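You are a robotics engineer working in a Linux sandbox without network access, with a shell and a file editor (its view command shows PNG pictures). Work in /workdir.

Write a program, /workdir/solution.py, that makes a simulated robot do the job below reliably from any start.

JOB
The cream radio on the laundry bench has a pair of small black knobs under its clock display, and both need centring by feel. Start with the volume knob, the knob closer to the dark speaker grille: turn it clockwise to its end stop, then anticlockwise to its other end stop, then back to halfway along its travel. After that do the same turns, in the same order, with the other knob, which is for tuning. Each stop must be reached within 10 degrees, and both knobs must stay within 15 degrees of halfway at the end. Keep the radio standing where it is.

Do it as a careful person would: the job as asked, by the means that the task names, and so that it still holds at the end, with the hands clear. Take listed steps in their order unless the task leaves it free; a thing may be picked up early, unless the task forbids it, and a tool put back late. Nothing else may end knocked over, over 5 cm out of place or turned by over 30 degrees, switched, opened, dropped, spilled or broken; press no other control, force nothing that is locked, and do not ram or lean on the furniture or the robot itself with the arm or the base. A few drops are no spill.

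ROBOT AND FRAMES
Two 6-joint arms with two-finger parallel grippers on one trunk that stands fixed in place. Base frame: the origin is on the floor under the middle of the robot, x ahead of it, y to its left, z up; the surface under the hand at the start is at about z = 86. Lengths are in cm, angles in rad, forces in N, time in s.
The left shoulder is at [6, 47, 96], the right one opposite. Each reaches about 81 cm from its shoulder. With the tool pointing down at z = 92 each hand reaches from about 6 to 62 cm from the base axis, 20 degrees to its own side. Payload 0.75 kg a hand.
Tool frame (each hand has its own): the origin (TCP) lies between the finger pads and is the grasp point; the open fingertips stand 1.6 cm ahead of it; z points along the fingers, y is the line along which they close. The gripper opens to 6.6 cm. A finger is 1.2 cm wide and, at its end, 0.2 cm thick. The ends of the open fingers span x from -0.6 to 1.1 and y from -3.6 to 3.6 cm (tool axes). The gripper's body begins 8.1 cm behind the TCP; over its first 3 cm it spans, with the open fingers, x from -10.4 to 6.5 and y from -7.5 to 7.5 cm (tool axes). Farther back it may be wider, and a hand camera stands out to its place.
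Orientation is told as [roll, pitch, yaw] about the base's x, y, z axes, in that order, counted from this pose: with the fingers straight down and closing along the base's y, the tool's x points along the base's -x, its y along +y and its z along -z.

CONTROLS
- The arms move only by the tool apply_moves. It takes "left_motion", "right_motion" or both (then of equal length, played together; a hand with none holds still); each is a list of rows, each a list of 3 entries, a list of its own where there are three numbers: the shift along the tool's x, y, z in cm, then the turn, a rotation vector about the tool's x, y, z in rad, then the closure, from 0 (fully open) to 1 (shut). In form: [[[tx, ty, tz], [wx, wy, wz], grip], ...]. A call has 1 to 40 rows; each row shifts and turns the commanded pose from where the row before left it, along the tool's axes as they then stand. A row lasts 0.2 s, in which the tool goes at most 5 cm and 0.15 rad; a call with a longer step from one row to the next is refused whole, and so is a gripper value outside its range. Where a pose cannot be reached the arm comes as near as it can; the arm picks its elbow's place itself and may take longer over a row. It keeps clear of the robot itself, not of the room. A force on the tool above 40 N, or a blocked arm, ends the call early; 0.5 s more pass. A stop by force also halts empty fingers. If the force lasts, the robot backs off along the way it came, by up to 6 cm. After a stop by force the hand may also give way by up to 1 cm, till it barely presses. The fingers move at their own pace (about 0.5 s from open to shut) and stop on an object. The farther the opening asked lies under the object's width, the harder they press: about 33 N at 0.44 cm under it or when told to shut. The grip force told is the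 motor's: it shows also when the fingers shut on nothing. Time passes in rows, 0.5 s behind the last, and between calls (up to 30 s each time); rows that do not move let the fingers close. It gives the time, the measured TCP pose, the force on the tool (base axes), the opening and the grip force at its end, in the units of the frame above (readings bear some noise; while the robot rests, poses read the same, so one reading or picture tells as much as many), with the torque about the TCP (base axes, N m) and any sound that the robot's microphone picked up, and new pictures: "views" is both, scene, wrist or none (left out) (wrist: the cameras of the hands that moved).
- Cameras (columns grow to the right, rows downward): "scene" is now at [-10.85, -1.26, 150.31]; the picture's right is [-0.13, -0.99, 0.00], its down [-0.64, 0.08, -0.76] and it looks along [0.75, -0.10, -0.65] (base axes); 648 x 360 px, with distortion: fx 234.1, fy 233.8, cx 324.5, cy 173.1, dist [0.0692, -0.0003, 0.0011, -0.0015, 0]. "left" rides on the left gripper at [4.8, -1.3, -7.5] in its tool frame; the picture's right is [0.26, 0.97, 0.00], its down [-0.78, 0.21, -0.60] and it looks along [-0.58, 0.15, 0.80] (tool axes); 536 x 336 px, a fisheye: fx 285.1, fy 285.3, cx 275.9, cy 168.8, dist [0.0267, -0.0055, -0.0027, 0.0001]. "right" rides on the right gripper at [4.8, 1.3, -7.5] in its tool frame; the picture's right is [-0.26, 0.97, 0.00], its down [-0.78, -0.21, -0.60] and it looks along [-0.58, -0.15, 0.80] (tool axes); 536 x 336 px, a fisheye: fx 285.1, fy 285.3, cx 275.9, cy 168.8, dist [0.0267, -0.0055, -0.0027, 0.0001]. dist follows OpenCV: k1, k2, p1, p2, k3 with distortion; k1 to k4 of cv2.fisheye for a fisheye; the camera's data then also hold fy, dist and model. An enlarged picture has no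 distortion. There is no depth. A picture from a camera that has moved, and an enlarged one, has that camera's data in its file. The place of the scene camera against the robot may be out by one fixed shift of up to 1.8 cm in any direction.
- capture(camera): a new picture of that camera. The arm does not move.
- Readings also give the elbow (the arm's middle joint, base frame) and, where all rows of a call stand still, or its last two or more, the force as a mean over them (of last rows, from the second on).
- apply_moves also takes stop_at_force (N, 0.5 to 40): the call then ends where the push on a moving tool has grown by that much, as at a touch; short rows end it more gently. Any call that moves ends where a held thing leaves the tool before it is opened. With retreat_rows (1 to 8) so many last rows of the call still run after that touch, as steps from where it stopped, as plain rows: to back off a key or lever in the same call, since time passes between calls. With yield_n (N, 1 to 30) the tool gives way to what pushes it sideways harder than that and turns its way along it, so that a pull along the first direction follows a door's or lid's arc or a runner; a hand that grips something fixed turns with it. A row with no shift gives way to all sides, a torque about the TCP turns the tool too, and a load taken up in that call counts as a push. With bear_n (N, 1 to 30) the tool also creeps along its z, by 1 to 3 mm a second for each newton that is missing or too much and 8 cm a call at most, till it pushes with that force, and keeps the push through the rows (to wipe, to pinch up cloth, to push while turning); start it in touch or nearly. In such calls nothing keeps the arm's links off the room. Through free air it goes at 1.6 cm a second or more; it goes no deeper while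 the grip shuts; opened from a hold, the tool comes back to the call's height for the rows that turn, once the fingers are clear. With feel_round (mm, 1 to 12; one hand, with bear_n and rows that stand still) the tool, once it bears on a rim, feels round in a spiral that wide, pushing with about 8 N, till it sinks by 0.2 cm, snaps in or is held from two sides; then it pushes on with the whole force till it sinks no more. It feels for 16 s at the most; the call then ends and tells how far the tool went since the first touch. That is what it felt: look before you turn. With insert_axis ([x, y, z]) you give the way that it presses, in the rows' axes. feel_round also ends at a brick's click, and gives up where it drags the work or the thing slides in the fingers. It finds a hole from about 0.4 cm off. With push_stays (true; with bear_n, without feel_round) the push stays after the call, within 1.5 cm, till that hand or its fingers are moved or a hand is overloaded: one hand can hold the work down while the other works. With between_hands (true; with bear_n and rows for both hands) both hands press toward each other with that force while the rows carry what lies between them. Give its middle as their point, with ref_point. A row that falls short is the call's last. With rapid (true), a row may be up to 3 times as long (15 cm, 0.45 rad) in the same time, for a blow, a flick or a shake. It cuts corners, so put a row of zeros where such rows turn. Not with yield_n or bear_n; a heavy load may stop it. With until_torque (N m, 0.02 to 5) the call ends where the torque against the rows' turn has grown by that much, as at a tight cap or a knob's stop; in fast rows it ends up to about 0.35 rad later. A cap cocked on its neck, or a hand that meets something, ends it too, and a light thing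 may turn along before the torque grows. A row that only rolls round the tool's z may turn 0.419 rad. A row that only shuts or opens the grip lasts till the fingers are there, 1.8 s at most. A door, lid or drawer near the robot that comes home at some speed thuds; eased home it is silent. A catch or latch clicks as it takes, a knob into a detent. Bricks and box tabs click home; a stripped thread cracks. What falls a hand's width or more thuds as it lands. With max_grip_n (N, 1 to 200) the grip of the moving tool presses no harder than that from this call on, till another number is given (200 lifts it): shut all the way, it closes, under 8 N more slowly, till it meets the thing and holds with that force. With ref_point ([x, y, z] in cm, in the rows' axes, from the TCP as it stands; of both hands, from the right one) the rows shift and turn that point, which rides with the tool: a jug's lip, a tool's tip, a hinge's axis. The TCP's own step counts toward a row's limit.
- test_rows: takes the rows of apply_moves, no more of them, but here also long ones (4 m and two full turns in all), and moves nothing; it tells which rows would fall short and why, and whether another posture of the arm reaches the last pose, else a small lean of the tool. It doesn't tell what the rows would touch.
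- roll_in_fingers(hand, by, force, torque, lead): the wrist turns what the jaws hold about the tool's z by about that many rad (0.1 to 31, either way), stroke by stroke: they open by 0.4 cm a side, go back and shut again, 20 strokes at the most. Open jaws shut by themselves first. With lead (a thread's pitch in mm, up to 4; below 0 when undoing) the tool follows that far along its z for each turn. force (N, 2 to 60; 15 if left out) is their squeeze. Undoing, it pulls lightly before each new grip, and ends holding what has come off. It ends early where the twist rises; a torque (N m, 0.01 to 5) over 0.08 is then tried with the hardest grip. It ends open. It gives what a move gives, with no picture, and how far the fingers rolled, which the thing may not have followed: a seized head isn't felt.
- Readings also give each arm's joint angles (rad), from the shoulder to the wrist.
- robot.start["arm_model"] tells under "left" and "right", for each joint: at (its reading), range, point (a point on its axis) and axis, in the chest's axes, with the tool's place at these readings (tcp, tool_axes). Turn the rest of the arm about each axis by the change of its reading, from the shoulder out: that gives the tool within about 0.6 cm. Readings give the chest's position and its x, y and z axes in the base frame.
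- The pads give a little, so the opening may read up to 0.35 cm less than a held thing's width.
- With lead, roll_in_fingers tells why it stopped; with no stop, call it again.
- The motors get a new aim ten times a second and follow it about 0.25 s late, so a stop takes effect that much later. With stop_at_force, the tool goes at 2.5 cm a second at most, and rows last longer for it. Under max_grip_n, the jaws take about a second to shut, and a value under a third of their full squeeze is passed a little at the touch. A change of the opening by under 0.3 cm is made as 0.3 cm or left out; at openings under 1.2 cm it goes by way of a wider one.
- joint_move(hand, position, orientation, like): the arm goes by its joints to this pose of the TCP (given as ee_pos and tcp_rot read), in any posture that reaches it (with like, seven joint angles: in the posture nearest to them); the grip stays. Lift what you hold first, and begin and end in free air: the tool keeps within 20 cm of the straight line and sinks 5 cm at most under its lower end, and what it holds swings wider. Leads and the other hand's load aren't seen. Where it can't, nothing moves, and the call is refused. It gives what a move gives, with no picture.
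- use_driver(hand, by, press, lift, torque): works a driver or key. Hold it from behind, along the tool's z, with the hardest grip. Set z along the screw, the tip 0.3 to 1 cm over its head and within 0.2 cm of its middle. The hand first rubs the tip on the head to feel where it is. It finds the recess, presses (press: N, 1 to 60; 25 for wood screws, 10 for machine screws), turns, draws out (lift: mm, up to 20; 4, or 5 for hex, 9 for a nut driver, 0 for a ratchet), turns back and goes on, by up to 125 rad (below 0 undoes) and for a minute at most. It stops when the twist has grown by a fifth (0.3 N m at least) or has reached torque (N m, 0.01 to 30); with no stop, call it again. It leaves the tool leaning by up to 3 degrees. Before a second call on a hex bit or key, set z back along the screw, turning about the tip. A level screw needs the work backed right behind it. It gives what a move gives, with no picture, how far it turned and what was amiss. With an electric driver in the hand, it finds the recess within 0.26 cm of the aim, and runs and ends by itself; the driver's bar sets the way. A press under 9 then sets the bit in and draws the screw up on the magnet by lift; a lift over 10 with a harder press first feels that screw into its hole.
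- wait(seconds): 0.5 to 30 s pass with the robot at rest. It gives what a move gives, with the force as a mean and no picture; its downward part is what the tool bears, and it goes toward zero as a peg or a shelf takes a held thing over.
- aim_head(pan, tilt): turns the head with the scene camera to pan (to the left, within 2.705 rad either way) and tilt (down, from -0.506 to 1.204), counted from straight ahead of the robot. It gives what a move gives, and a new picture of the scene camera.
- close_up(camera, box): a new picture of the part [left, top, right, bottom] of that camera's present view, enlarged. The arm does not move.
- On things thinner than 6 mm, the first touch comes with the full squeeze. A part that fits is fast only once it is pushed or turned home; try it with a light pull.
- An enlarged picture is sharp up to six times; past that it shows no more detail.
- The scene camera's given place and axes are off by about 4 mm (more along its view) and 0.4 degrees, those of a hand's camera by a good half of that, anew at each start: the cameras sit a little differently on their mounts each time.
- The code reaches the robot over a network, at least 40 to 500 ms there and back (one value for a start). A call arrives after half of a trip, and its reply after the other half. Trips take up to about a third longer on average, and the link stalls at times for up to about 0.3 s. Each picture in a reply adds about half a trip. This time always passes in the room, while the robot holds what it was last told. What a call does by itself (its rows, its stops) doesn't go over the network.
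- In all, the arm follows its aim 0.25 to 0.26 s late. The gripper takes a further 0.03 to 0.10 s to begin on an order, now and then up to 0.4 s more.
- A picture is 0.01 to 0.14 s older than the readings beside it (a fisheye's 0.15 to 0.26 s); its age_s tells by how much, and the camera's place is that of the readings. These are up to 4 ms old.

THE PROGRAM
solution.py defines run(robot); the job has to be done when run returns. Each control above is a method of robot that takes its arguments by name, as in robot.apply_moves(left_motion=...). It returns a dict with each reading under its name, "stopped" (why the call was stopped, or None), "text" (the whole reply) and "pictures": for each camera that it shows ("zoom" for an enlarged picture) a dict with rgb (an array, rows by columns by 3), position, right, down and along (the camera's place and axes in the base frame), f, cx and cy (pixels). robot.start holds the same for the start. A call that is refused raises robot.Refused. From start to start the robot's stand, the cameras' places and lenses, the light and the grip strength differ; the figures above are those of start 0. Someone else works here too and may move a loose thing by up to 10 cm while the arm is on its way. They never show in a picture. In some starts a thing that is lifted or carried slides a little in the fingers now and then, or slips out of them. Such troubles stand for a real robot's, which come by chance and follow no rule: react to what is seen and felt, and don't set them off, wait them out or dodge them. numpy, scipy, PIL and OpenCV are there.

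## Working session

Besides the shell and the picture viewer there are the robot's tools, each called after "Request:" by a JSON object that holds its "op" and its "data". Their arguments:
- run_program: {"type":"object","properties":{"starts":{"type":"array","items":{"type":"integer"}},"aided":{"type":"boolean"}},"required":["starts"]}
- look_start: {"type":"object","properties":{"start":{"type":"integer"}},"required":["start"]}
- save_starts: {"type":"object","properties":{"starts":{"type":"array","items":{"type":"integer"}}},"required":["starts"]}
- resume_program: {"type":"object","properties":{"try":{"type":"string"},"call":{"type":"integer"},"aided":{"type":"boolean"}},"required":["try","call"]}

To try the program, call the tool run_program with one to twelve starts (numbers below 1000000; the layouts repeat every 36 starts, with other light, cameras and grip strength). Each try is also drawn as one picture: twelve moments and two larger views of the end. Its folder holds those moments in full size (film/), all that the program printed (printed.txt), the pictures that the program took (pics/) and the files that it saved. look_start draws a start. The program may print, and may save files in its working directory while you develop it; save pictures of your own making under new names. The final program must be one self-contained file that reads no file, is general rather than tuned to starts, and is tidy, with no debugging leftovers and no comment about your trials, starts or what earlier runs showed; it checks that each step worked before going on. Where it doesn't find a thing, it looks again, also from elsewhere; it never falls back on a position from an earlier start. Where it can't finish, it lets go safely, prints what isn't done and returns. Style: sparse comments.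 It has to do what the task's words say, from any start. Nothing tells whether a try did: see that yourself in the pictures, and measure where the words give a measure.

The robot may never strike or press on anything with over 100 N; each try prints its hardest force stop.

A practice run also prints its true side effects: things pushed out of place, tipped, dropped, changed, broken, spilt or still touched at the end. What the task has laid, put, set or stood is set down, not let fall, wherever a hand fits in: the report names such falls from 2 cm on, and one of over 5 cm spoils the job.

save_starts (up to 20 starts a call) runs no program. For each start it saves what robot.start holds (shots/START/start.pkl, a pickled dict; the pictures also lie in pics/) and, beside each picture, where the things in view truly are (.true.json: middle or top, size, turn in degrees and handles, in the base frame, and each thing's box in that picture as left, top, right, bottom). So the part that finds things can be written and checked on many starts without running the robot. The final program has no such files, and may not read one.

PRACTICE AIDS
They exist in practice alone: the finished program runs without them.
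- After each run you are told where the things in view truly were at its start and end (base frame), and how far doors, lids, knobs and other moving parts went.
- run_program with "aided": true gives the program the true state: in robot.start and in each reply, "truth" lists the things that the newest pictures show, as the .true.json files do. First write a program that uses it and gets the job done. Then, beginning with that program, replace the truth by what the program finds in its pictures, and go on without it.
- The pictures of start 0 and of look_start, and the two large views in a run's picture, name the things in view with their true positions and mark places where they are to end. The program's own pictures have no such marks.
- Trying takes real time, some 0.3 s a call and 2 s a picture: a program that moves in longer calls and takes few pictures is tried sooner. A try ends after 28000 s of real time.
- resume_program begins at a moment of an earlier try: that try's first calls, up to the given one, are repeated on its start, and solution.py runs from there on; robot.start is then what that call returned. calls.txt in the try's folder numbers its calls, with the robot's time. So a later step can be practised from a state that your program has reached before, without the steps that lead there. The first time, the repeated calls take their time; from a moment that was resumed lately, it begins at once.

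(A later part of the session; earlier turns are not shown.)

```bash
cd /workdir && ls && cat core.py
```

```text
ba.py
ba2.py
core.py
dbg.py
exp1.py
exp2.py
f1.py
f2.py
g1.py
g2.py
k1.py
k2.py
lib0.py
mont.py
pics
runs
shots
solution.py
start0
survey.py
t1.py
vis0.py
"""Centre the radio's volume knob and then its tuning knob between their end stops."""
import cv2
import numpy as np
from scipy.ndimage import gaussian_filter, map_coordinates
from scipy.spatial.transform import Rotation

DEG = np.pi / 180
X, Y, Z = np.eye(3)
FINGERS_DOWN = np.diag([-1.0, 1.0, -1.0])
SIDE = {"left": 1, "right": -1}
BENCH_Z = 86.0
FULL_GAP = 6.6

# The radio's front, in cm: origin at the volume knob's foot, x into the radio, y left, z up.
KNOB_Y = {"volume": 0.0, "tuning": -4.68}
KNOB_RADIUS, KNOB_TAPER, KNOB_WALL, KNOB_FACE, KNOB_OVER_BENCH = 1.347, 0.04, 1.47, 1.6, 5.6
DISPLAY = (-5.68, 1.0, 4.29, 7.47)
GRILLE = (3.26, 16.46, -2.8, 8.12)

# A finger's outline as its camera sees it, in tool axes, with y counted outward from the gap.
FINGER = np.array([[1.515, 1.41, -1.5], [0.915, 0, 1.6], [-0.12, 0, 1.6], [-1.37, 0.33, -2.0]])
FINGERTIP = np.array([0.3, 0.0, 1.6])

PITCH = 28 * DEG  # keeps the gripper's body off the bench
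GRIP_DEPTH = 0.65  # from the fingertips to the radio's front
LOOSE_GAP = 4.0  # clears both the knob and its neighbour


class Trouble(Exception):
    pass


def spin(vector):
    return Rotation.from_rotvec(vector).as_matrix()


def rotvec(matrix):
    return Rotation.from_matrix(matrix).as_rotvec()


def wrap(angle):
    return (angle + np.pi) % (2 * np.pi) - np.pi


# ---------------------------------------------------------------- pictures

class Picture:
    def __init__(self, data):
        self.data = data
        self.rgb = data["rgb"].astype(np.float32)
        self.grey = gaussian_filter(self.rgb.mean(2), 0.6)
        self.free = np.ones(self.grey.shape, np.float32)
        self.place = np.array(data["position"], float)
        self.axes = spin(rotvec(np.column_stack([data["right"], data["down"], data["along"]])))

    def pixels(self, points):
        """Projects points given in the camera's axes."""
        x, y, z = np.moveaxis(points, -1, 0)
        data = self.data
        if data.get("model") == "fisheye":
            r = np.hypot(x, y) + 1e-9
            angle = np.arctan2(r, z)
            scale = angle * np.polyval([*data["dist"][::-1], 1], angle ** 2) / r
            a, b = x * scale, y * scale
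        else:
            a, b = x / np.maximum(z, 0.1), y / np.maximum(z, 0.1)
            if data.get("model"):
                k1, k2, p1, p2, k3 = data["dist"]
                r2 = np.minimum(a * a + b * b, 9)
                scale = 1 + r2 * (k1 + r2 * (k2 + r2 * k3))
                a, b = (a * scale + 2 * p1 * a * b + p2 * (r2 + 2 * a * a),
                        b * scale + 2 * p2 * a * b + p1 * (r2 + 2 * b * b))
        return np.stack([a * data["f"] + data["cx"], b * data.get("fy", data["f"]) + data["cy"]], -1)

    def read(self, pixels, image=None, order=1):
        image = self.grey if image is None else image
        return map_coordinates(image, [pixels[..., 1], pixels[..., 0]], order=order)

    def shows(self, pixels, order=1):
        return self.read(pixels, self.free, order) > 0.99

    def edges(self, pixels, normals, reach):
        """The strongest step from dark to light along each normal; also which were found and in view."""
        offsets = np.arange(-reach - 3, reach + 3.01, 0.5)
        line = pixels[:, None] + offsets[:, None] * normals[:, None]
        value, shown = self.read(line), self.shows(line)
        inner, outer, slope = value[:, :-12], value[:, 12:], value[:, 8:-4] - value[:, 4:-8]
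        shown = shown[:, :-12] & shown[:, 12:]
        strength = np.where(shown & (outer > 1.5 * inner + 8), slope / (outer + 10), 0)
        row, best = np.arange(len(pixels)), strength.argmax(1)
        inside = np.clip(best, 1, strength.shape[1] - 2)
        found = (strength[row, best] > 0.08) & (best == inside)
        before, peak, after = (slope[row, inside + k] for k in (-1, 0, 1))
        fraction = np.clip((before - after) / (2 * np.minimum(before + after - 2 * peak, -1e-6)), -1, 1)
        # Blur lets the light side bleed a quarter of a pixel into the dark.
        shift = offsets[6:-6][inside] + 0.5 * fraction + 0.25
        return pixels + shift[:, None] * normals, found, shown[:, shown.shape[1] // 2]

    def contrast(self, inner, outer):
        """How well each row of point pairs lies dark within and light without."""
        inner, outer = self.pixels(inner), self.pixels(outer)
        dark, light = self.read(inner, order=0), self.read(outer, order=0)
        gain = np.minimum((light - dark) / (light + dark + 10), 0.45) - 0.15
        return (gain * self.shows(inner, 0) * self.shows(outer, 0)).sum(-1)


def fit_edges(picture, model, state, information, reaches):
    """Fits model(state) -> (edge points, tangents, in camera axes) to a picture, given a Gaussian prior."""
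    prior = state
    for reach in reaches:
        points, tangents = model(state)
        pixels = picture.pixels(points)
        along = picture.pixels(points + 0.01 * tangents) - pixels
        normals = np.c_[-along[:, 1], along[:, 0]] / np.linalg.norm(along, axis=1)[:, None]
        edge, found, shown = picture.edges(pixels, normals, reach)

        def misfit(s):
            return ((picture.pixels(model(s)[0]) - edge) * normals).sum(1)

        slopes = np.array([misfit(state + d) - misfit(state - d) for d in np.eye(len(state)) * 1e-5]).T / 2e-5
        for _ in range(3):
            error = misfit(state)
            weighted = slopes.T * found / (1 + (4 * error / reach) ** 2) ** 2
            total = weighted @ slopes + information
            state = state - np.linalg.solve(total, weighted @ error + information @ (state - prior))
    return state, total, found & (np.abs(misfit(state)) < 1.2), shown


def finger_outline():
    points, tangents = [], []
    for side in (-1, 1):
        corners = (FINGER + Y * FULL_GAP / 2) * [1, side, 1]
        for a, b, count in zip(corners, corners[1:], (14, 8, 14)):
            for t in (np.arange(count) + 1) / (count + 1):
                points.append(a + t * (b - a))
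                tangents.append(side * (b - a))
    return np.array(points), np.array(tangents)


def radio_outline():
    """Points round the dark parts of the front, their outward normals, walls and part numbers."""
    rows = []
    for part, y in enumerate(KNOB_Y.values()):
        for angle in np.arange(40) * np.pi / 20:
            c, s = np.cos(angle), np.sin(angle)
            rows.append([y + KNOB_RADIUS * c, KNOB_RADIUS * s, c, s, KNOB_WALL, KNOB_TAPER, part])
    for part, (y0, y1, z0, z1), height, across, up in ((2, DISPLAY, 0.02, 20, 10), (3, GRILLE, 0.05, 20, 24)):
        for y in np.linspace(y0 + 0.4, y1 - 0.4, across):
            rows += [[y, z0, 0, -1, height, 0, part], [y, z1, 0, 1, height, 0, part]]
        for z in np.linspace(z0 + 0.4, z1 - 0.4, up):
            rows += [[y0, z, -1, 0, height, 0, part], [y1, z, 1, 0, height, 0, part]]
    rows = np.array(rows)
    feet, normals = np.insert(rows[:, :2], 0, 0, axis=1), np.insert(rows[:, 2:4], 0, 0, axis=1)
    return feet, normals, -rows[:, 4:5] * X - rows[:, 5:6] * normals, rows[:, 6].astype(int)


FEET, NORMALS, WALLS, PARTS = radio_outline()
TANGENTS = np.cross(NORMALS, X)


def silhouette(eye):
    sight = eye - FEET
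    sight = sight - WALLS * ((sight * WALLS).sum(1) / (WALLS ** 2).sum(1))[:, None]
    return FEET + WALLS * ((sight * NORMALS).sum(1) < 0)[:, None]


def front_frame(radio):
    """Origin and axes of the front, for radio = (x, y, z, yaw)."""
    return radio[:3], spin(radio[3] * Z)


def outline_in_view(place, axes, radio):
    origin, front = front_frame(radio)
    points = silhouette((place - origin) @ front)
    return (points @ front.T + origin - place) @ axes, TANGENTS @ front.T @ axes


def search_radio(picture, place, axes, radio, shifts, yaws, rolls=(0,), margin=0.4):
    """Tries every shift and yaw of the radio and roll of the camera; gives the best radio and roll."""
    best = (-np.inf, radio, 0)
    for yaw in yaws:
        origin, front = front_frame(radio + [0, 0, 0, yaw])
        points = silhouette((place - origin) @ front)[::3]
        for roll in rolls:
            turned = front @ spin(roll * X)
            inner, outer = (((points + m * NORMALS[::3]) @ turned.T + origin - place) @ axes for m in (-margin, margin))
            moved = (shifts @ axes)[:, None]
            score = picture.contrast((inner + moved).astype(np.float32), (outer + moved).astype(np.float32))
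            if score.max() > best[0]:
                best = (score.max(), radio + [*shifts[score.argmax()], yaw], roll)
    return best[1:]


def grid(*axes):
    """All combinations of offsets, each axis given as (span either way, step)."""
    steps = [np.arange(-span, span + 1e-6, step) for span, step in axes]
    return np.stack(np.meshgrid(*steps), -1).reshape(-1, len(axes))


def pointer_angle(picture, place, axes, radio, knob):
    """The white pointer's angle clockwise from straight up, or None if it is not clearly seen."""
    origin, front = front_frame(radio)
    angle, radius = np.meshgrid(np.arange(360) * DEG, np.linspace(0.7, 1.1, 5))
    face = np.stack([0 * angle - KNOB_FACE, KNOB_Y[knob] - radius * np.sin(angle), radius * np.cos(angle)], -1)
    ring = picture.read(picture.pixels((face @ front.T + origin - place) @ axes))
    ring = gaussian_filter(np.sort(ring, 0)[:3].mean(0), 2, mode="wrap")
    ring -= np.median(ring)
    peak = ring.argmax()
    ring = np.roll(ring, 180 - peak)
    if ring[180] < 20 or max(ring[:150].max(), ring[211:].max()) > 0.5 * ring[180]:
        return None
    weight = np.maximum(ring[160:201] - 0.4 * ring[180], 0)
    return (peak + weight @ np.arange(-20, 21) / weight.sum()) * DEG


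# ---------------------------------------------------------------- the arm

class Arm:
    """Moves one arm by its joints, leading each joint's command by the lag that its friction causes."""
    JOINTS = [0, 1, 3, 4, 5, 6]

    def __init__(self, robot, hand):
        self.robot, self.hand = robot, hand
        model, chest = robot.start["arm_model"][hand], np.array(robot.start["chest position"])
        self.zero, self.limits, pivots, axes = (
            np.array(model[key], float)[self.JOINTS] for key in ("at", "range", "point", "axis"))
        self.pivots, self.axes = pivots + chest, axes / np.linalg.norm(axes, axis=1)[:, None]
        self.tool = np.array(model["tcp"]) + chest, spin(rotvec(np.array(model["tool_axes"]).T))
        self.lag = {1: np.array([-3, -8, -8, -3, -3, -3]) / 1000, -1: np.array([3, 32, 6, 3, 7, 3]) / 1000}
        self.heading = np.zeros(6)
        self.offsets = np.zeros(6)
        self.closure = 0.0
        self.take(robot.start)
        self.command = self.joints

    def forward(self, joints, with_jacobian=False):
        turn, shift, lines = np.eye(3), np.zeros(3), []
        steps = spin(self.axes * (joints - self.zero)[:, None])
        for axis, pivot, step in zip(self.axes, self.pivots, steps):
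            lines.append((turn @ axis, turn @ pivot + shift))
            shift, turn = shift + turn @ (pivot - step @ pivot), turn @ step
        place, axes = turn @ self.tool[0] + shift, turn @ self.tool[1]
        if not with_jacobian:
            return place, axes
        directions, points = np.array(lines).transpose(1, 0, 2)
        return place, axes, np.c_[np.cross(directions, place - points), directions].T

    def inverse(self, place, axes, joints):
        for _ in range(60):
            now, now_axes, jacobian = self.forward(joints, True)
            error = np.r_[place - now, rotvec(axes @ now_axes.T)]
            if np.abs(error).max() < 1e-4:
                return joints
            step = np.linalg.lstsq(jacobian, error, rcond=None)[0]
            joints = joints + step * min(1, 0.3 / np.abs(step).max())
        return None

    def take(self, reply):
        self.reply = reply
        self.gap = reply[self.hand + "_finger_gap"]
        self.read_place = np.array(reply[self.hand + "_ee_pos"], float)
        self.read_axes = Rotation.from_euler("xyz", reply[self.hand + "_tcp_rot"]).as_matrix() @ FINGERS_DOWN
        coarse = np.array(reply[self.hand + "_joint angles"], float)[self.JOINTS]
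        fine = self.inverse(self.read_place, self.read_axes, coarse)
        self.joints = coarse if fine is None or np.abs(fine - coarse).max() > 0.02 else fine

    def pose(self):
        return self.forward(self.joints + self.offsets)

    def solve(self, poses, joints=None):
        """The joint readings that put the tool at these poses, or None if one is out of reach."""
        path, joints = [], self.joints if joints is None else joints
        for place, axes in poses:
            joints = self.inverse(place, axes, joints + self.offsets)
            if joints is None:
                return None
            joints = joints - self.offsets
            if np.any(joints < self.limits[:, 0] + 0.04) or np.any(joints > self.limits[:, 1] - 0.04):
                return None
            path.append(joints)
        return path

    def lags(self, heading):
        return np.where(heading > 0, self.lag[1], np.where(heading < 0, self.lag[-1], 0))

    def send(self, commands, **options):
        rows = []
        place, axes = self.forward(self.command)
        for command in commands:
            goal, goal_axes = self.forward(command)
            rows.append([((goal - place) @ axes).tolist(), rotvec(axes.T @ goal_axes).tolist(), self.closure])
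            place, axes = goal, goal_axes
        self.take(self.robot.apply_moves(**{self.hand + "_motion": rows}, **options))
        self.command = commands[-1]
        return self.reply["stopped"]

    def follow(self, poses, free=True, **options):
        path = self.solve(poses)
        if path is None:
            raise Trouble("the hand cannot reach where it has to go")
        commands, held, run = [], self.joints, np.zeros(6)
        for joints in path:
            step = joints - held
            moves = (np.abs(step) > 0.001) | (np.sign(step) == self.heading)
            heading = np.where(moves, np.sign(step), self.heading)
            run = np.where(heading == self.heading, run, 0) + np.abs(step) * moves
            held, self.heading = np.where(moves, joints, held), heading
            commands.append(held - self.lags(heading))
        stopped = self.send(commands + commands[-1:], **options)
        if stopped:
            self.command = self.joints - self.lags(self.heading)
        elif free:
            for way, lag in self.lag.items():
                lag += 0.5 * (self.joints - self.command - lag) * ((self.heading == way) & (run > 0.005))
        return stopped

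    def line(self, place, axes, step=2.5):
        start, start_axes = self.pose()
        turn = rotvec(start_axes.T @ axes)
        count = int(np.ceil(1.3 * max(np.linalg.norm(place - start) / step, np.linalg.norm(turn) / 0.09))) + 1
        t = np.arange(1, count + 1) / count
        return [(start + s * (place - start), start_axes @ spin(s * turn)) for s in t + t * t * (1 - t)]

    def set_gap(self, gap, **options):
        self.closure = 1 - gap / FULL_GAP
        return self.send([self.command], **options)


class HandCamera:
    """Tracks the radio and the arm's joint offsets together, from the pictures of the hand's camera."""

    def __init__(self, arm):
        self.arm = arm
        picture = Picture(arm.robot.start["pictures"][arm.hand])
        start = arm.robot.start
        axes = Rotation.from_euler("xyz", start[arm.hand + "_tcp_rot"]).as_matrix() @ FINGERS_DOWN
        self.mount = (picture.place - start[arm.hand + "_ee_pos"]) @ axes
        self.mount_axes = axes.T @ picture.axes
        self.radio = np.zeros(4)
        self.spread = np.diag(np.r_[0.002, 0.015, 0.015, 0.05, 0.05, 0.05, np.ones(4)] ** 2)

    def picture(self):
        data = self.arm.reply.get("pictures", {}).get(self.arm.hand)
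        return Picture(data or self.arm.robot.capture(camera=self.arm.hand)["pictures"][self.arm.hand])

    def calibrate(self):
        """Finds the camera's place on the hand from the outline of the open fingers."""
        picture = self.picture()
        points, tangents = finger_outline()

        def model(mount):
            return (points - mount) @ self.mount_axes, tangents @ self.mount_axes

        mount, _, matched, _ = fit_edges(picture, model, self.mount, np.eye(3) * 4, (26, 14, 6, 3, 3))
        if matched.reshape(2, -1).sum(1).min() < 22:
            return False
        self.mount = mount
        return True

    def hide_fingers(self, picture):
        sections = ((1.65, -0.2, 1.0, 0, 0.2), (-3.0, -1.8, 1.9, 0.35, 2.2),
                    (-4.8, -2.6, 3.3, 0.45, 2.8), (-6.5, -2.6, 2.8, 0.45, 2.8))
        rings = np.array([[(x, y + self.arm.gap / 2, z) for x in (x0, x1) for y in (y0, y1)]
                          for z, x0, x1, y0, y1 in sections])
        for side in (-1, 1):
            for a, b in zip(rings, rings[1:]):
                for t in np.arange(4) / 4:
                    piece = np.r_[a + t * (b - a), a + (t + 0.25) * (b - a)] * [1, side, 1]
                    pixels = picture.pixels((piece - self.mount) @ self.mount_axes)
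                    cv2.fillConvexPoly(picture.free, cv2.convexHull(pixels.round().astype(np.int32)), 0)
        picture.free = cv2.erode(picture.free, np.ones((5, 5), np.uint8))

    def view(self, offsets):
        place, axes = self.arm.forward(self.arm.joints + offsets)
        return place + axes @ self.mount, axes @ self.mount_axes

    def doubt(self, shift, turn):
        self.spread += np.diag(np.r_[np.zeros(6), shift, shift, 0.2 * shift, turn] ** 2)

    def locate(self, picture, state, spread, reaches):
        def model(s):
            return outline_in_view(*self.view(s[:6]), s[6:])

        state, information, matched, shown = fit_edges(picture, model, state, np.linalg.inv(spread), reaches)
        counts = np.bincount(PARTS, matched)
        self.dbg = (counts, np.bincount(PARTS, shown))
        if matched.sum() < max(45, 0.8 * shown.sum()) or counts[:2].max() < 12 or counts[2:].sum() < 15:
            return False
        self.arm.offsets, self.radio, self.spread = state[:6], state[6:], np.linalg.inv(information)
        return True

    def look(self):
        picture = self.picture()
        self.hide_fingers(picture)
        self.spread += np.diag(np.r_[0, 0.0005, 0.0005, 0.001, 0.001, 0.001, 0.03, 0.03, 0.03, 0.001] ** 2)
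        offsets = self.arm.offsets
        self.last = picture
        if self.locate(picture, np.r_[offsets, self.radio], self.spread, (10, 6, 4, 3)):
            return True
        shifts = grid((3, 1.5), (4, 0.4), (3.2, 0.4))
        radio, roll = search_radio(picture, *self.view(offsets), self.radio, shifts, [0], np.arange(-6, 7, 3) * DEG)
        self.doubt(2, 0.1)
        self.spread[8, 8] += 1
        return self.locate(picture, np.r_[offsets, radio], self.spread, (14, 10, 6, 4, 3))

    def pointer(self, knob):
        return pointer_angle(self.last, *self.view(self.arm.offsets), self.radio, knob)


def hand_pose(radio, knob, roll, depth=GRIP_DEPTH):
    """The tool's pose with its fingertips on the knob's axis, swung clockwise about that axis by roll."""
    origin, front = front_frame(radio)
    axes = front @ spin(roll * X) @ spin((PITCH - np.pi / 2) * Y) @ FINGERS_DOWN
    return origin + front @ [-depth, KNOB_Y[knob], 0] - axes @ FINGERTIP, axes


def swing(radio, knob, start, end, depth=GRIP_DEPTH, step=4 * DEG):
    count = int(np.ceil(abs(end - start) / step))
    return [hand_pose(radio, knob, roll, depth) for roll in np.linspace(start, end, count + 1)[1:]]
```

```bash
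cd /workdir && cat dbg.py && cat exp2.py && cat t1.py && cat mont.py && ls runs runs/*
```

```text
import pickle, time
np.set_printoptions(precision=2,suppress=True,linewidth=200)
class Rec:
    def __init__(s,robot): s.r=robot; s.log=[]; s.Refused=robot.Refused; s.start=robot.start; s.truth={}; s.note(robot.start)
    def note(s,r):
        for t in r.get('truth',[]) or []: s.truth[t['name']]=t
    def __getattr__(s,n):
        def f(**k):
            r=getattr(s.r,n)(**k); s.log.append((n,k,r)); s.note(r)
            return r
        return f
    def save(s): pickle.dump([('start',{},s.start)]+s.log,open('log.pkl','wb'))
def run(robot):
    robot=Rec(robot)
    try: body(robot)
    finally: robot.save()
def body(robot):
    arms={h:Arm(robot,h) for h in SIDE}
    k=np.array(robot.truth['radio volume knob']['pivot'])
    for h,a in arms.items(): a.follow(a.line(np.array([24,SIDE[h]*28,112.]),FINGERS_DOWN))
    h='right' if k[1]<2.5 else 'left'
    a=arms[h]; cam=HandCamera(a); m0=cam.mount
    print('calib',cam.calibrate(),cam.mount-m0)
    cam.radio=np.r_[k,0]; cam.doubt(2,.1)
    def rep(tag,look=True,knob='volume'):
        ok=cam.look() if look else None
        o,F=front_frame(cam.radio); p,R=a.pose(); tip=(p+R@FINGERTIP-o)@F
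        Rr=F.T@R@(spin((PITCH-np.pi/2)*Y)@FINGERS_DOWN).T; r=a.reply; T=robot.truth
        pa=cam.pointer(knob) if look else None
        print(f"{tag:8s} t{r['time_s']:.0f}",cam.dbg if look and not ok else '','tip',tip,'rot',(rotvec(Rr)/DEG).round(1),'radio',cam.radio*[1,1,1,57.3],'ptr',pa and round(pa/DEG,1),'true',T['radio volume knob']['now'],T['radio']['tilt'],
          'gap',a.gap,r[h+'_grip_force'],'Tx',r[h+'_torque'][0],'e',((a.joints-a.command)*1000).round(0),r['stopped'] or '')
    def now():
        o,F=front_frame(cam.radio); return rotvec(F.T@a.pose()[1]@(spin((PITCH-np.pi/2)*Y)@FINGERS_DOWN).T)[0]
    def turn(by):
        o,F=front_frame(cam.radio); p,R=a.pose(); n=int(np.ceil(abs(by)/(4*DEG)))
        return [(o+spin(F[:,0]*t)@(p-o),spin(F[:,0]*t)@R) for t in np.linspace(0,by,n+1)[1:]]
    W=dict(views='wrist')
    p,R=hand_pose(cam.radio,'volume',0,14)
    a.follow(a.line(p+2*Z,R),**W); rep('view')
    a.follow(a.line(*hand_pose(cam.radio,'volume',0,4.5)),**W); rep('near')
    a.set_gap(LOOSE_GAP)
    s=-SIDE[h]
    a.follow(swing(cam.radio,'volume',0,25*DEG*s,4.5),**W); rep('+25')
    a.follow(swing(cam.radio,'volume',25*DEG*s,-30*DEG*s,4.5),**W); rep('-30')
    a.follow(swing(cam.radio,'volume',-30*DEG*s,0,4.5),**W); rep('0')
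    print('offsets',a.offsets/DEG,'lag',a.lag[1]*1000,a.lag[-1]*1000)
    a.follow(a.line(*hand_pose(cam.radio,'volume',0,2.2),step=.8),**W); rep('close')
    a.follow(a.line(*hand_pose(cam.radio,'volume',0),step=.5),**W); rep('in')
    def stroke(way,g,thr):
        print('---',way,g,thr)
        a.follow(swing(cam.radio,'volume',now(),-way*32*DEG,step=6*DEG)+swing(cam.radio,'volume',-way*32*DEG,-way*24*DEG,step=2*DEG),**W); rep('ready')
        a.set_gap(0,max_grip_n=g); rep('grip',False)
        cam.doubt(.3,.02)
        a.follow(turn(way*52*DEG),free=False,until_torque=thr,**W); rep('turned')
        cam.doubt(.3,.02)
        a.set_gap(LOOSE_GAP); rep('open',False)
    for g,thr in ((12,.05),(12,.08),(12,.11),(18,.1),(18,.15),(25,.2)): stroke(-1,g,thr)
    for g,thr in ((12,.05),(12,.05),(12,.08),(18,.08),(18,.1),(18,.1),(18,.1)): stroke(1,g,thr)
    a.follow(a.line(*hand_pose(cam.radio,'volume',now(),6),step=1),**W); rep('out')
import pickle,time,types
exec(open('core.py').read())
np.set_printoptions(precision=2,suppress=True,linewidth=200)
L=pickle.load(open('runs/005_start2/log.pkl','rb'))
robot=types.SimpleNamespace(start=L[0][2])
a=Arm(robot,'right'); cam=HandCamera(a); m0=cam.mount; print(cam.calibrate(),cam.mount-m0)
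cam.radio=np.array([40.8,.3,91.6,0]); cam.doubt(2,.1)
for n,k,r in L[4:]:
    a.take(r); t=time.time(); ok=cam.look(); p=cam.pointer('volume'); q=cam.pointer('tuning')
    print(ok,cam.dbg,a.offsets/DEG,cam.radio*[1,1,1,57.3],p and round(p/DEG,1),q and round(q/DEG,1),round(time.time()-t,2))
import sys, cv2, numpy as np
def mont(files,out,cols=3,h=None):
    ims=[cv2.imread(f) for f in files]
    if h: ims=[cv2.resize(i,(int(i.shape[1]*h/i.shape[0]),h),interpolation=cv2.INTER_AREA if i.shape[0]>h else cv2.INTER_CUBIC) for i in ims]
    H=max(i.shape[0] for i in ims); W=max(i.shape[1] for i in ims)
    n=(len(ims)+cols-1)//cols
    M=np.zeros((n*H,cols*W,3),np.uint8)
    for k,(i,f) in enumerate(zip(ims,files)):
        i=i.copy(); cv2.putText(i,f.split('/')[-1][:-4],(4,16),0,0.5,(0,255,255),1)
        M[k//cols*H:k//cols*H+i.shape[0],k%cols*W:k%cols*W+i.shape[1]]=i
    cv2.imwrite(out,M)
if __name__=='__main__':
    mont(sys.argv[3:],'pics/m.png',int(sys.argv[1]),int(sys.argv[2]) or None)
runs:
003_start0
004_start0
005_start0
005_start2
006_start2
007_start0
007_start1

runs/003_start0:
calls.txt
film
film.png
pics
printed.txt
solution.py

runs/004_start0:
calls.txt
film
film.png
log.pkl
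pics
printed.txt
solution.py

runs/005_start0:
calls.txt
film
film.png
log.pkl
pics
printed.txt
solution.py

runs/005_start2:
calls.txt
film
film.png
log.pkl
pics
printed.txt
solution.py

runs/006_start2:
calls.txt
film
film.png
log.pkl
pics
printed.txt
solution.py

runs/007_start0:
calls.txt
film
film.png
log.pkl
pics
printed.txt
solution.py

runs/007_start1:
calls.txt
film
film.png
log.pkl
pics
printed.txt
solution.py
```

```bash
cd /workdir && cat runs/007_start0/printed.txt && cat runs/007_start1/printed.txt && cat runs/006_start2/printed.txt
```

```text
calib True [0.01 0.32 0.19]
view     t10  tip [-13.92  -0.45   1.69] rot [-3.3  0.7  0.6] radio [40.58 -4.9  91.41 -0.17] ptr 20.3 true 20.0 0 gap 6.6 0.0 Tx 0.15 e [ -3. -10.  12.   2.  -1.  -3.] 
near     t13  tip [-4.69 -0.06  0.05] rot [-0.1 -0.2  0.1] radio [40.6  -4.5  91.44  0.89] ptr 20.7 true 20.0 0 gap 6.6 0.1 Tx -0.08 e [ 3. -9. 10. -1.  6.  0.] 
+25      t16  tip [-4.44  0.02 -0.37] rot [24.5  0.5 -0. ] radio [40.59 -4.51 91.42  0.79] ptr 21.0 true 20.0 0 gap 4.0 0.1 Tx 0.07 e [ -1.  27.  -8.  10.  -1. -12.] 
-30      t20  tip [-4.43 -0.03 -0.08] rot [-29.7  -0.   -0.2] radio [40.6  -4.37 91.4   0.88] ptr 20.5 true 20.0 0 gap 4.0 0.0 Tx 0.15 e [-4. -6.  7. -3. -1.  5.] 
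0        t23  tip [-4.57  0.   -0.26] rot [-0.5  0.1 -0. ] radio [40.61 -4.37 91.38  0.89] ptr 20.8 true 20.0 0 gap 4.0 0.1 Tx -0.15 e [  2.  29.  -8.   8.   5. -11.] 
offsets [ 0.    0.32  0.17  0.52 -0.44 -3.15] lag [-3.36 -7.66 -7.85 -2.92 -1.5  -8.95] [ 1.12 26.85  8.33  6.87  3.78  2.75]
close    t25  tip [-2.28 -0.04  0.12] rot [-0.2 -0.4  0.1] radio [40.6  -4.35 91.34  0.91] ptr 20.8 true 20.0 0 gap 4.0 0.1 Tx -0.05 e [ 4. -9. 12. -1.  8.  6.] 
in       t27  tip [-0.66  0.07  0.02] rot [-0.1 -0.2  0.1] radio [40.64 -4.4  91.32  0.87] ptr 21.0 true 20.0 0 gap 4.0 0.1 Tx -0.05 e [ 3. -5.  9. -2.  9.  5.] 
--- -1 12 0.05
ready    t30  tip [-0.64 -0.03  0.1 ] rot [24.   0.2  0.1] radio [40.6  -4.4  91.31  0.8 ] ptr 21.3 true 20.0 0 gap 4.0 0.0 Tx 0.03 e [ -4. -12.  11.   1.  -7.  -1.] 
grip     t32  tip [-0.63 -0.04  0.1 ] rot [24.  -0.1 -0.1] radio [40.6  -4.4  91.31  0.8 ] ptr None true 20.4 0 gap 2.68 9.3 Tx 0.11 e [-2. -9.  9.  0.  1.  2.] 
turned   t36  tip [-0.65  0.07  0.2 ] rot [-15.9  -0.3  -0.1] radio [40.57 -4.51 91.23  0.  ] ptr 1.2 true 0.5 0 gap 2.68 9.7 Tx -0.21 e [ -4. -10.  10.  -1.  -4.   2.] stopped in row 11 (right hand): the torque grew by the amount asked; the commanded pose is now the measured one
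open     t38  tip [-0.64  0.19  0.15] rot [-15.5  -0.2   0.3] radio [40.57 -4.51 91.23  0.  ] ptr None true 0.5 0 gap 3.96 0.0 Tx -0.11 e [ -4. -11.  13.  -2. -14.   5.] 
--- -1 12 0.08
ready    t41  tip [-0.57 -0.19  0.57] rot [25.  -0.2 -0.6] radio [40.52 -4.52 91.23  0.77] ptr 1.3 true 0.5 0 gap 3.96 0.2 Tx 0.02 e [ -9. -29.  25. -13. -14.  16.] 
grip     t43  tip [-0.55 -0.21  0.53] rot [24.8 -0.  -0.8] radio [40.52 -4.52 91.23  0.77] ptr None true 0.4 0 gap 2.66 9.3 Tx -0.08 e [ -9. -28.  21.  -4. -13.   8.] 
turned   t49  tip [-0.72  0.77  1.75] rot [-23.7  -1.5   0. ] radio [40.5  -4.51 91.26  0.79] ptr 1.8 true 0.1 0 gap 0.0 0.0 Tx -0.06 e [ -6. -19.  18.  -7.  -9.   9.] stopped in row 13 (right hand): the held thing left the tool; the commanded pose is now the measured one
open     t50  tip [-0.71  0.77  1.75] rot [-23.7  -1.5   0. ] radio [40.5  -4.51 91.26  0.79] ptr None true 0.1 0 gap 4.0 0.1 Tx -0.08 e [ -6. -19.  17.  -7.  -9.   9.] 
--- -1 12 0.11
ready    t54  tip [-0.43 -0.18  0.6 ] rot [24.8 -0.5  0.3] radio [40.51 -4.53 91.27  0.7 ] ptr 0.8 true 0.1 0 gap 4.0 0.0 Tx 0.06 e [-13. -34.  27. -26. -13.  26.] 
grip     t56  tip [-0.46 -0.22  0.55] rot [24.6 -0.4 -0. ] radio [40.51 -4.53 91.27  0.7 ] ptr None true 0.2 0 gap 2.68 10.2 Tx 0.04 e [-12. -33.  25. -16. -10.  17.] 
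turned   t62  tip [-0.56  0.65  1.81] rot [-19.9  -1.1   0.6] radio [40.48 -4.53 91.28  0.7 ] ptr 1.3 true -0.0 0 gap 0.0 0.1 Tx 0.05 e [-10. -26.  22. -17. -11.  17.] stopped in row 12 (right hand): the held thing left the tool; the commanded pose is now the measured one
open     t64  tip [-0.56  0.65  1.8 ] rot [-19.8  -1.1   0.7] radio [40.48 -4.53 91.28  0.7 ] ptr None true 0.0 0 gap 4.0 0.1 Tx -0.09 e [-10. -27.  24. -18. -13.  21.] 
--- -1 18 0.1
Traceback (most recent call last):
  File "solution.py", line 435, in run
    try: body(robot)
         ~~~~^^^^^^^
  File "solution.py", line 477, in body
    for g,thr in ((12,.05),(12,.08),(12,.11),(18,.1),(18,.15),(25,.2)): stroke(-1,g,thr)
                                                                        ~~~~~~^^^^^^^^^^
  File "solution.py", line 471, in stroke
    a.follow(swing(cam.radio,'volume',now(),-way*32*DEG,step=6*DEG)+swing(cam.radio,'volume',-way*32*DEG,-way*24*DEG,step=2*DEG),**W); rep('ready')
    ~~~~~~~~^^^^^^^^^^^^^^^^^^^^^^^^^^^^^^^^^^^^^^^^^^^^^^^^^^^^^^^^^^^^^^^^^^^^^^^^^^^^^^^^^^^^^^^^^^^^^^^^^^^^^^^^^^^^^^^^^^^^^^^^^
  File "solution.py", line 309, in follow
    stopped = self.send(commands + commands[-1:], **options)
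  File "solution.py", line 293, in send
    self.take(self.robot.apply_moves(**{self.hand + "_motion": rows}, **options))
              ~~~~~~~~~~~~~~~~~~~~~~^^^^^^^^^^^^^^^^^^^^^^^^^^^^^^^^^^^^^^^^^^^^
  File "solution.py", line 429, in f
    r=getattr(s.r,n)(**k); s.log.append((n,k,r)); s.note(r)
Refused: row 1 steps farther than a row can; nothing moved
calib True [-0.24  0.11 -0.05]
view     t10  tip [-12.82   1.66   1.97] rot [-0.1  0.1  4.7] radio [39.49  2.77 91.61 -4.49] ptr 20.5 true 20.0 0 gap 6.61 0.0 Tx -0.17 e [ -4. -10.   9.   1.  -2.  -3.] 
near     t14  tip [-4.5  -0.63  0.06] rot [-0.4  0.5  0.3] radio [39.59  4.69 91.45 -0.35] ptr 19.0 true 20.0 0 gap 6.61 0.0 Tx 0.12 e [ 2. -6. -1.  9. 12. -2.] 
+25      t17  tip [-4.52 -0.17 -0.36] rot [-24.7   0.6  -0.1] radio [39.52  4.73 91.25 -0.36] ptr 19.3 true 20.0 0 gap 4.0 0.0 Tx 0.04 e [ 2. 27. -9.  7.  4. -6.] 
-30      t21  tip [-4.52 -0.   -0.01] rot [29.8  0.1  0. ] radio [39.49  4.78 91.2  -0.3 ] ptr 18.6 true 20.0 0 gap 4.0 0.2 Tx -0.21 e [-3. -6.  2.  1. -1.  2.] 
0        t24  tip [-4.45 -0.05 -0.19] rot [ 0.4 -0.3 -0.2] radio [39.49  4.79 91.18 -0.3 ] ptr 18.3 true 20.0 0 gap 4.0 0.1 Tx 0.12 e [ 2. 28. -6. -2.  7. -2.] 
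offsets [ 0.02  0.39 -0.2   2.42  2.49  1.5 ] lag [-3.48 -6.89 -6.02 -0.92 -1.8  -3.38] [ 2.19 25.34  2.89  2.3   7.05  1.02]
close    t26  tip [-2.18  0.08 -0.01] rot [-0.1 -0.1  0.1] radio [39.5   4.77 91.21 -0.34] ptr 18.7 true 20.0 0 gap 4.0 0.2 Tx 0.05 e [ 2. -7.  6. -0.  7.  5.] 
in       t28  tip [-0.65 -0.04 -0.02] rot [ 0.1  0.  -0.1] radio [39.53  4.78 91.28 -0.37] ptr 18.3 true 20.0 0 gap 4.0 0.0 Tx 0.15 e [ 1. -7.  3.  2.  5. -3.] 
--- -1 12 0.05
ready    t32  tip [-0.58 -0.06 -0.27] rot [24.4  0.1 -0.2] radio [39.48  4.8  91.31 -0.42] ptr 18.6 true 20.0 0 gap 4.0 0.0 Tx 0.17 e [ 1. 32. -9.  3.  6. -8.] 
grip     t34  tip [-0.5   0.07 -0.16] rot [24.1 -0.1 -0.1] radio [39.48  4.8  91.31 -0.42] ptr None true 19.4 0 gap 2.74 9.6 Tx -0.13 e [-1. 26. -1. -3.  3.  2.] 
turned   t36 (array([25.,  6., 23., 20.]), array([24., 15., 28., 32.])) tip [-0.61  0.04 -0.15] rot [ 3.2  0.  -0.6] radio [39.48  4.8  91.31 -0.42] ptr 356.0 true 1.1 0 gap 2.74 9.6 Tx -0.23 e [ 1. 28. -8.  1.  6. -6.] stopped in row 6 (left hand): the torque grew by the amount asked; the commanded pose is now the measured one
open     t38  tip [-0.61  0.05 -0.12] rot [ 3.4  0.  -0.5] radio [39.48  4.8  91.31 -0.42] ptr None true 0.3 0 gap 4.03 0.0 Tx -0.15 e [  2.  30. -11.   4.  10. -11.] 
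--- -1 12 0.08
ready    t41  tip [-0.57 -0.16 -1.12] rot [26.   0.4  0.6] radio [39.4   4.83 91.3  -0.66] ptr 358.5 true 0.0 0 gap 4.03 0.0 Tx 0.21 e [  3.  67. -35.   7.  24. -24.] 
grip     t43  tip [-0.38  0.23 -0.88] rot [25.5  0.6  1.1] radio [39.4   4.83 91.3  -0.66] ptr None true -0.0 0 gap 2.66 9.9 Tx 0.2 e [ -3.  56. -26.  11.  23. -18.] 
turned   t49  tip [-0.55 -0.85 -1.88] rot [-25.2   2.2   1.4] radio [38.92  4.97 91.31 -1.67] ptr 356.3 true -0.0 0 gap 2.13 9.2 Tx 0.1 e [ 13.  63. -19.  19.   6. -31.] 
open     t50  tip [-0.36 -0.67 -1.61] rot [-25.5   2.1   1.9] radio [38.92  4.97 91.31 -1.67] ptr None true 0.0 0 gap 4.03 0.1 Tx -0.07 e [  9.  57. -20.  26.   7. -35.] 
--- -1 12 0.11
ready    t54  tip [-0.62 -0.09 -0.76] rot [25.2  0.6  0.2] radio [38.89  4.98 91.33 -1.69] ptr 358.2 true 0.0 0 gap 4.03 0.3 Tx 0.18 e [  3.  70. -39.  10.  23. -30.] 
grip     t56  tip [-0.55  0.15 -0.48] rot [24.3  0.4  0.4] radio [38.89  4.98 91.33 -1.69] ptr None true -0.0 0 gap 2.74 10.0 Tx 0.25 e [ -0.  57. -24.   6.  17. -11.] 
turned   t61  tip [-0.69 -0.51 -1.06] rot [-27.1   1.6   1.4] radio [38.47  5.2  91.32 -3.17] ptr 356.5 true -0.0 0 gap 2.55 9.9 Tx 0.2 e [  9.  58. -20.  19.   2. -36.] 
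open     t62  tip [-0.49 -0.26 -0.86] rot [-27.4   1.3   2. ] radio [38.47  5.2  91.32 -3.17] ptr None true 0.0 0 gap 4.03 0.2 Tx 0.0 e [  5.  55. -20.  23.   8. -34.] 
--- -1 18 0.1
Traceback (most recent call last):
  File "solution.py", line 435, in run
    try: body(robot)
         ~~~~^^^^^^^
  File "solution.py", line 477, in body
    for g,thr in ((12,.05),(12,.08),(12,.11),(18,.1),(18,.15),(25,.2)): stroke(-1,g,thr)
                                                                        ~~~~~~^^^^^^^^^^
  File "solution.py", line 471, in stroke
    a.follow(swing(cam.radio,'volume',now(),-way*32*DEG,step=6*DEG)+swing(cam.radio,'volume',-way*32*DEG,-way*24*DEG,step=2*DEG),**W); rep('ready')
    ~~~~~~~~^^^^^^^^^^^^^^^^^^^^^^^^^^^^^^^^^^^^^^^^^^^^^^^^^^^^^^^^^^^^^^^^^^^^^^^^^^^^^^^^^^^^^^^^^^^^^^^^^^^^^^^^^^^^^^^^^^^^^^^^^
  File "solution.py", line 309, in follow
    stopped = self.send(commands + commands[-1:], **options)
  File "solution.py", line 293, in send
    self.take(self.robot.apply_moves(**{self.hand + "_motion": rows}, **options))
              ~~~~~~~~~~~~~~~~~~~~~~^^^^^^^^^^^^^^^^^^^^^^^^^^^^^^^^^^^^^^^^^^^^
  File "solution.py", line 429, in f
    r=getattr(s.r,n)(**k); s.log.append((n,k,r)); s.note(r)
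Refused: row 2 steps farther than a row can; nothing moved
calib True [-0.11  0.12  0.06]
view     t11 True  tip [-12.68  -1.62   1.65] rot [-0.6  0.2 -4.5] radio [39.38  2.66 91.67  4.43] ptr 20.6 true 20.0 [40.8, 0.3, 91.6] -90.0 0 gap 6.6 0.0 Tx 0.16 e [-5. -7. 13. -3. -3.  2.] 
near     t13 True  tip [-4.57  0.62 -0.05] rot [ 0.3  0.2 -0.3] radio [39.48  0.82 91.45  0.76] ptr 21.2 true 20.0 [40.8, 0.3, 91.6] -90.0 0 gap 6.6 0.0 Tx -0.11 e [ 2. -3.  1.  3. 13. -2.] 
+25      t17 True  tip [-4.52  0.04 -0.68] rot [24.2  0.5 -0.1] radio [39.46  0.8  91.33  0.9 ] ptr 20.4 true 20.0 [40.8, 0.3, 91.6] -90.0 0 gap 4.0 0.0 Tx -0.08 e [  1.  34. -12.   6.   8.  -9.] 
-30      t20 True  tip [-4.49  0.07  0.07] rot [-30.1  -0.2   0. ] radio [39.46  0.8  91.34  0.89] ptr 20.6 true 20.0 [40.8, 0.3, 91.6] -90.0 0 gap 4.0 0.1 Tx 0.26 e [-3. -3.  1. -0. -1. -4.] 
0        t23 True  tip [-4.58  0.01 -0.37] rot [-0.8  0.2  0.3] radio [39.47  0.81 91.33  0.88] ptr 20.3 true 20.0 [40.8, 0.3, 91.6] -90.0 0 gap 4.0 0.1 Tx -0.09 e [  2.  34. -11.   6.   9. -14.] 
offsets [ 0.01  0.48 -0.25  2.05  2.65  0.95] lag [-3.68 -4.41 -9.97 -3.   -2.06 -9.07] [ 1.8  30.32  3.38  4.87  9.11 -2.86]
close    t25 True  tip [-2.21  0.14  0.22] rot [ 0.1 -0.1  0.3] radio [39.44  0.83 91.37  0.88] ptr 20.7 true 20.0 [40.8, 0.3, 91.6] -90.0 0 gap 4.0 0.1 Tx -0.14 e [ 3. -6. -1.  4.  9. -7.] 
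in       t27 True  tip [-0.67 -0.01 -0.05] rot [0.2 0.1 0.2] radio [39.43  0.81 91.36  0.84] ptr 21.2 true 20.0 [40.8, 0.3, 91.6] -90.0 0 gap 4.0 0.1 Tx -0.09 e [ 2. -8.  9.  3.  3.  0.] 
ready    t30 True  tip [-0.73 -0.07 -0.07] rot [25.2  0.3 -0.3] radio [39.44  0.83 91.36  0.9 ] ptr 21.1 true 20.0 [40.8, 0.3, 91.6] -90.0 0 gap 4.0 0.0 Tx 0.12 e [-3. -8.  6.  3. -2. -0.] 
grip     t32 True  tip [-0.72  0.03 -0.07] rot [24.9 -0.1 -0.2] radio [39.44  0.85 91.33  0.88] ptr 20.9 true 19.9 [40.8, 0.3, 91.6] -90.0 0 gap 2.68 10.4 Tx 0.0 e [-1. -2.  0. -1.  4. -3.] 
turned   t36 True  tip [-0.7  -0.   -0.11] rot [-4.8 -0.1 -0.6] radio [39.43  0.83 91.31  0.79] ptr 1.1 true -0.0 [40.8, 0.2, 91.6] -90.0 0 gap 2.7 9.9 Tx 0.38 e [-1. -1. -1.  1.  8.  9.] 
open     t37 True  tip [-0.7   0.02 -0.1 ] rot [-5.2 -0.1 -0.3] radio [39.43  0.81 91.32  0.74] ptr 0.9 true 0.0 [40.8, 0.2, 91.6] -90.0 0 gap 4.0 0.0 Tx -0.13 e [-1.  0. -3.  2. 10. -1.] 
ready    t40 True  tip [-0.61  0.   -0.33] rot [-30.6   0.   -0.3] radio [39.44  0.79 91.34  0.78] ptr 1.0 true 0.0 [40.8, 0.2, 91.6] -90.0 0 gap 4.0 0.1 Tx -0.26 e [  2.  43. -20.  -2.  12. -14.] 
grip     t42 True  tip [-0.64 -0.18 -0.35] rot [-30.1   0.   -0.5] radio [39.42  0.8  91.34  0.77] ptr 0.4 true 0.1 [40.8, 0.3, 91.6] -90.0 0 gap 2.7 9.6 Tx -0.02 e [ 2. 35. -5. -2.  8.  2.] 
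turned   t48 True  tip [-0.68  0.18 -0.35] rot [28.1  0.2  0.1] radio [39.26  0.65 91.37  0.87] ptr 59.4 true 58.2 [40.6, 0.1, 91.6] -90.0 0 gap 2.7 9.6 Tx -0.12 e [ 5. 39. -9. -1.  4.  0.] 
open     t49 True  tip [-0.66  0.17  0.02] rot [28.5  0.3  0.1] radio [39.27  0.64 91.35  0.91] ptr 59.8 true 58.2 [40.6, 0.1, 91.6] -90.0 0 gap 4.0 0.1 Tx -0.07 e [ 3. 30. -6.  1.  1. -1.] 
ready    t53 True  tip [-0.61 -0.03 -0.23] rot [-30.3   0.1   0.1] radio [39.23  0.65 91.36  1.07] ptr 58.5 true 58.2 [40.6, 0.1, 91.6] -90.0 0 gap 4.0 0.0 Tx -0.24 e [  2.  39. -11.  -2.   7. -12.] 
grip     t55 True  tip [-0.58 -0.15 -0.27] rot [-29.8   0.3  -0.3] radio [39.24  0.67 91.37  1.05] ptr 58.4 true 58.2 [40.6, 0.1, 91.6] -90.0 0 gap 2.73 9.7 Tx 0.05 e [  0.  38. -11.   2.   7.  -4.] 
turned   t61 True  tip [-0.61  0.14 -0.27] rot [28.   0.2  0.1] radio [39.16  0.58 91.36  1.05] ptr 116.4 true 115.6 [40.6, 0.0, 91.6] -90.0 0 gap 2.73 9.8 Tx -0.1 e [  2.  43. -13.   3.   4.  -5.] 
open     t62 True  tip [-0.58  0.09  0.19] rot [28.5  0.2 -0.1] radio [39.14  0.61 91.37  1.12] ptr 116.5 true 115.6 [40.6, 0.0, 91.6] -90.0 0 gap 4.03 0.0 Tx -0.06 e [  2.  32. -12.   9.   3. -10.] 
ready    t67 True  tip [-0.58  0.02 -0.07] rot [-29.9   0.1  -0.2] radio [39.14  0.58 91.35  1.09] ptr 114.9 true 115.6 [40.6, 0.0, 91.6] -90.0 0 gap 4.03 0.0 Tx -0.25 e [  1.  43. -19.   0.   9. -12.] 
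grip     t69 True  tip [-0.6  -0.04 -0.09] rot [-29.6   0.2  -0.1] radio [39.15  0.58 91.37  1.07] ptr 114.8 true 115.6 [40.6, 0.0, 91.6] -90.0 0 gap 2.68 9.8 Tx -0.01 e [  0.  37. -10.   1.   3.  -5.] 
turned   t75 True  tip [-0.65  0.05 -0.09] rot [28.3  0.6  0. ] radio [39.1   0.53 91.36  1.14] ptr 172.5 true 173.4 [40.5, 0.0, 91.6] -90.0 0 gap 2.68 10.0 Tx -0.04 e [  0.  37. -11.   7.  -3.  -8.] 
open     t76 True  tip [-0.67 -0.02  0.08] rot [28.6  0.4  0.2] radio [39.11  0.51 91.35  1.04] ptr 179.6 true 180.2 [40.5, 0.0, 91.6] -90.0 0 gap 3.98 0.0 Tx 0.05 e [ 0. 32. -5. -1. -2.  2.] 
out      t78 True  tip [-5.91 -0.13  0.28] rot [29.1 -0.3 -0. ] radio [39.11  0.51 91.35  1.12] ptr 179.7 true 180.2 [40.5, 0.0, 91.6] -90.0 0 gap 3.98 0.1 Tx 0.03 e [ -6.  32.  -7. -11.  -3.   0.] 
```

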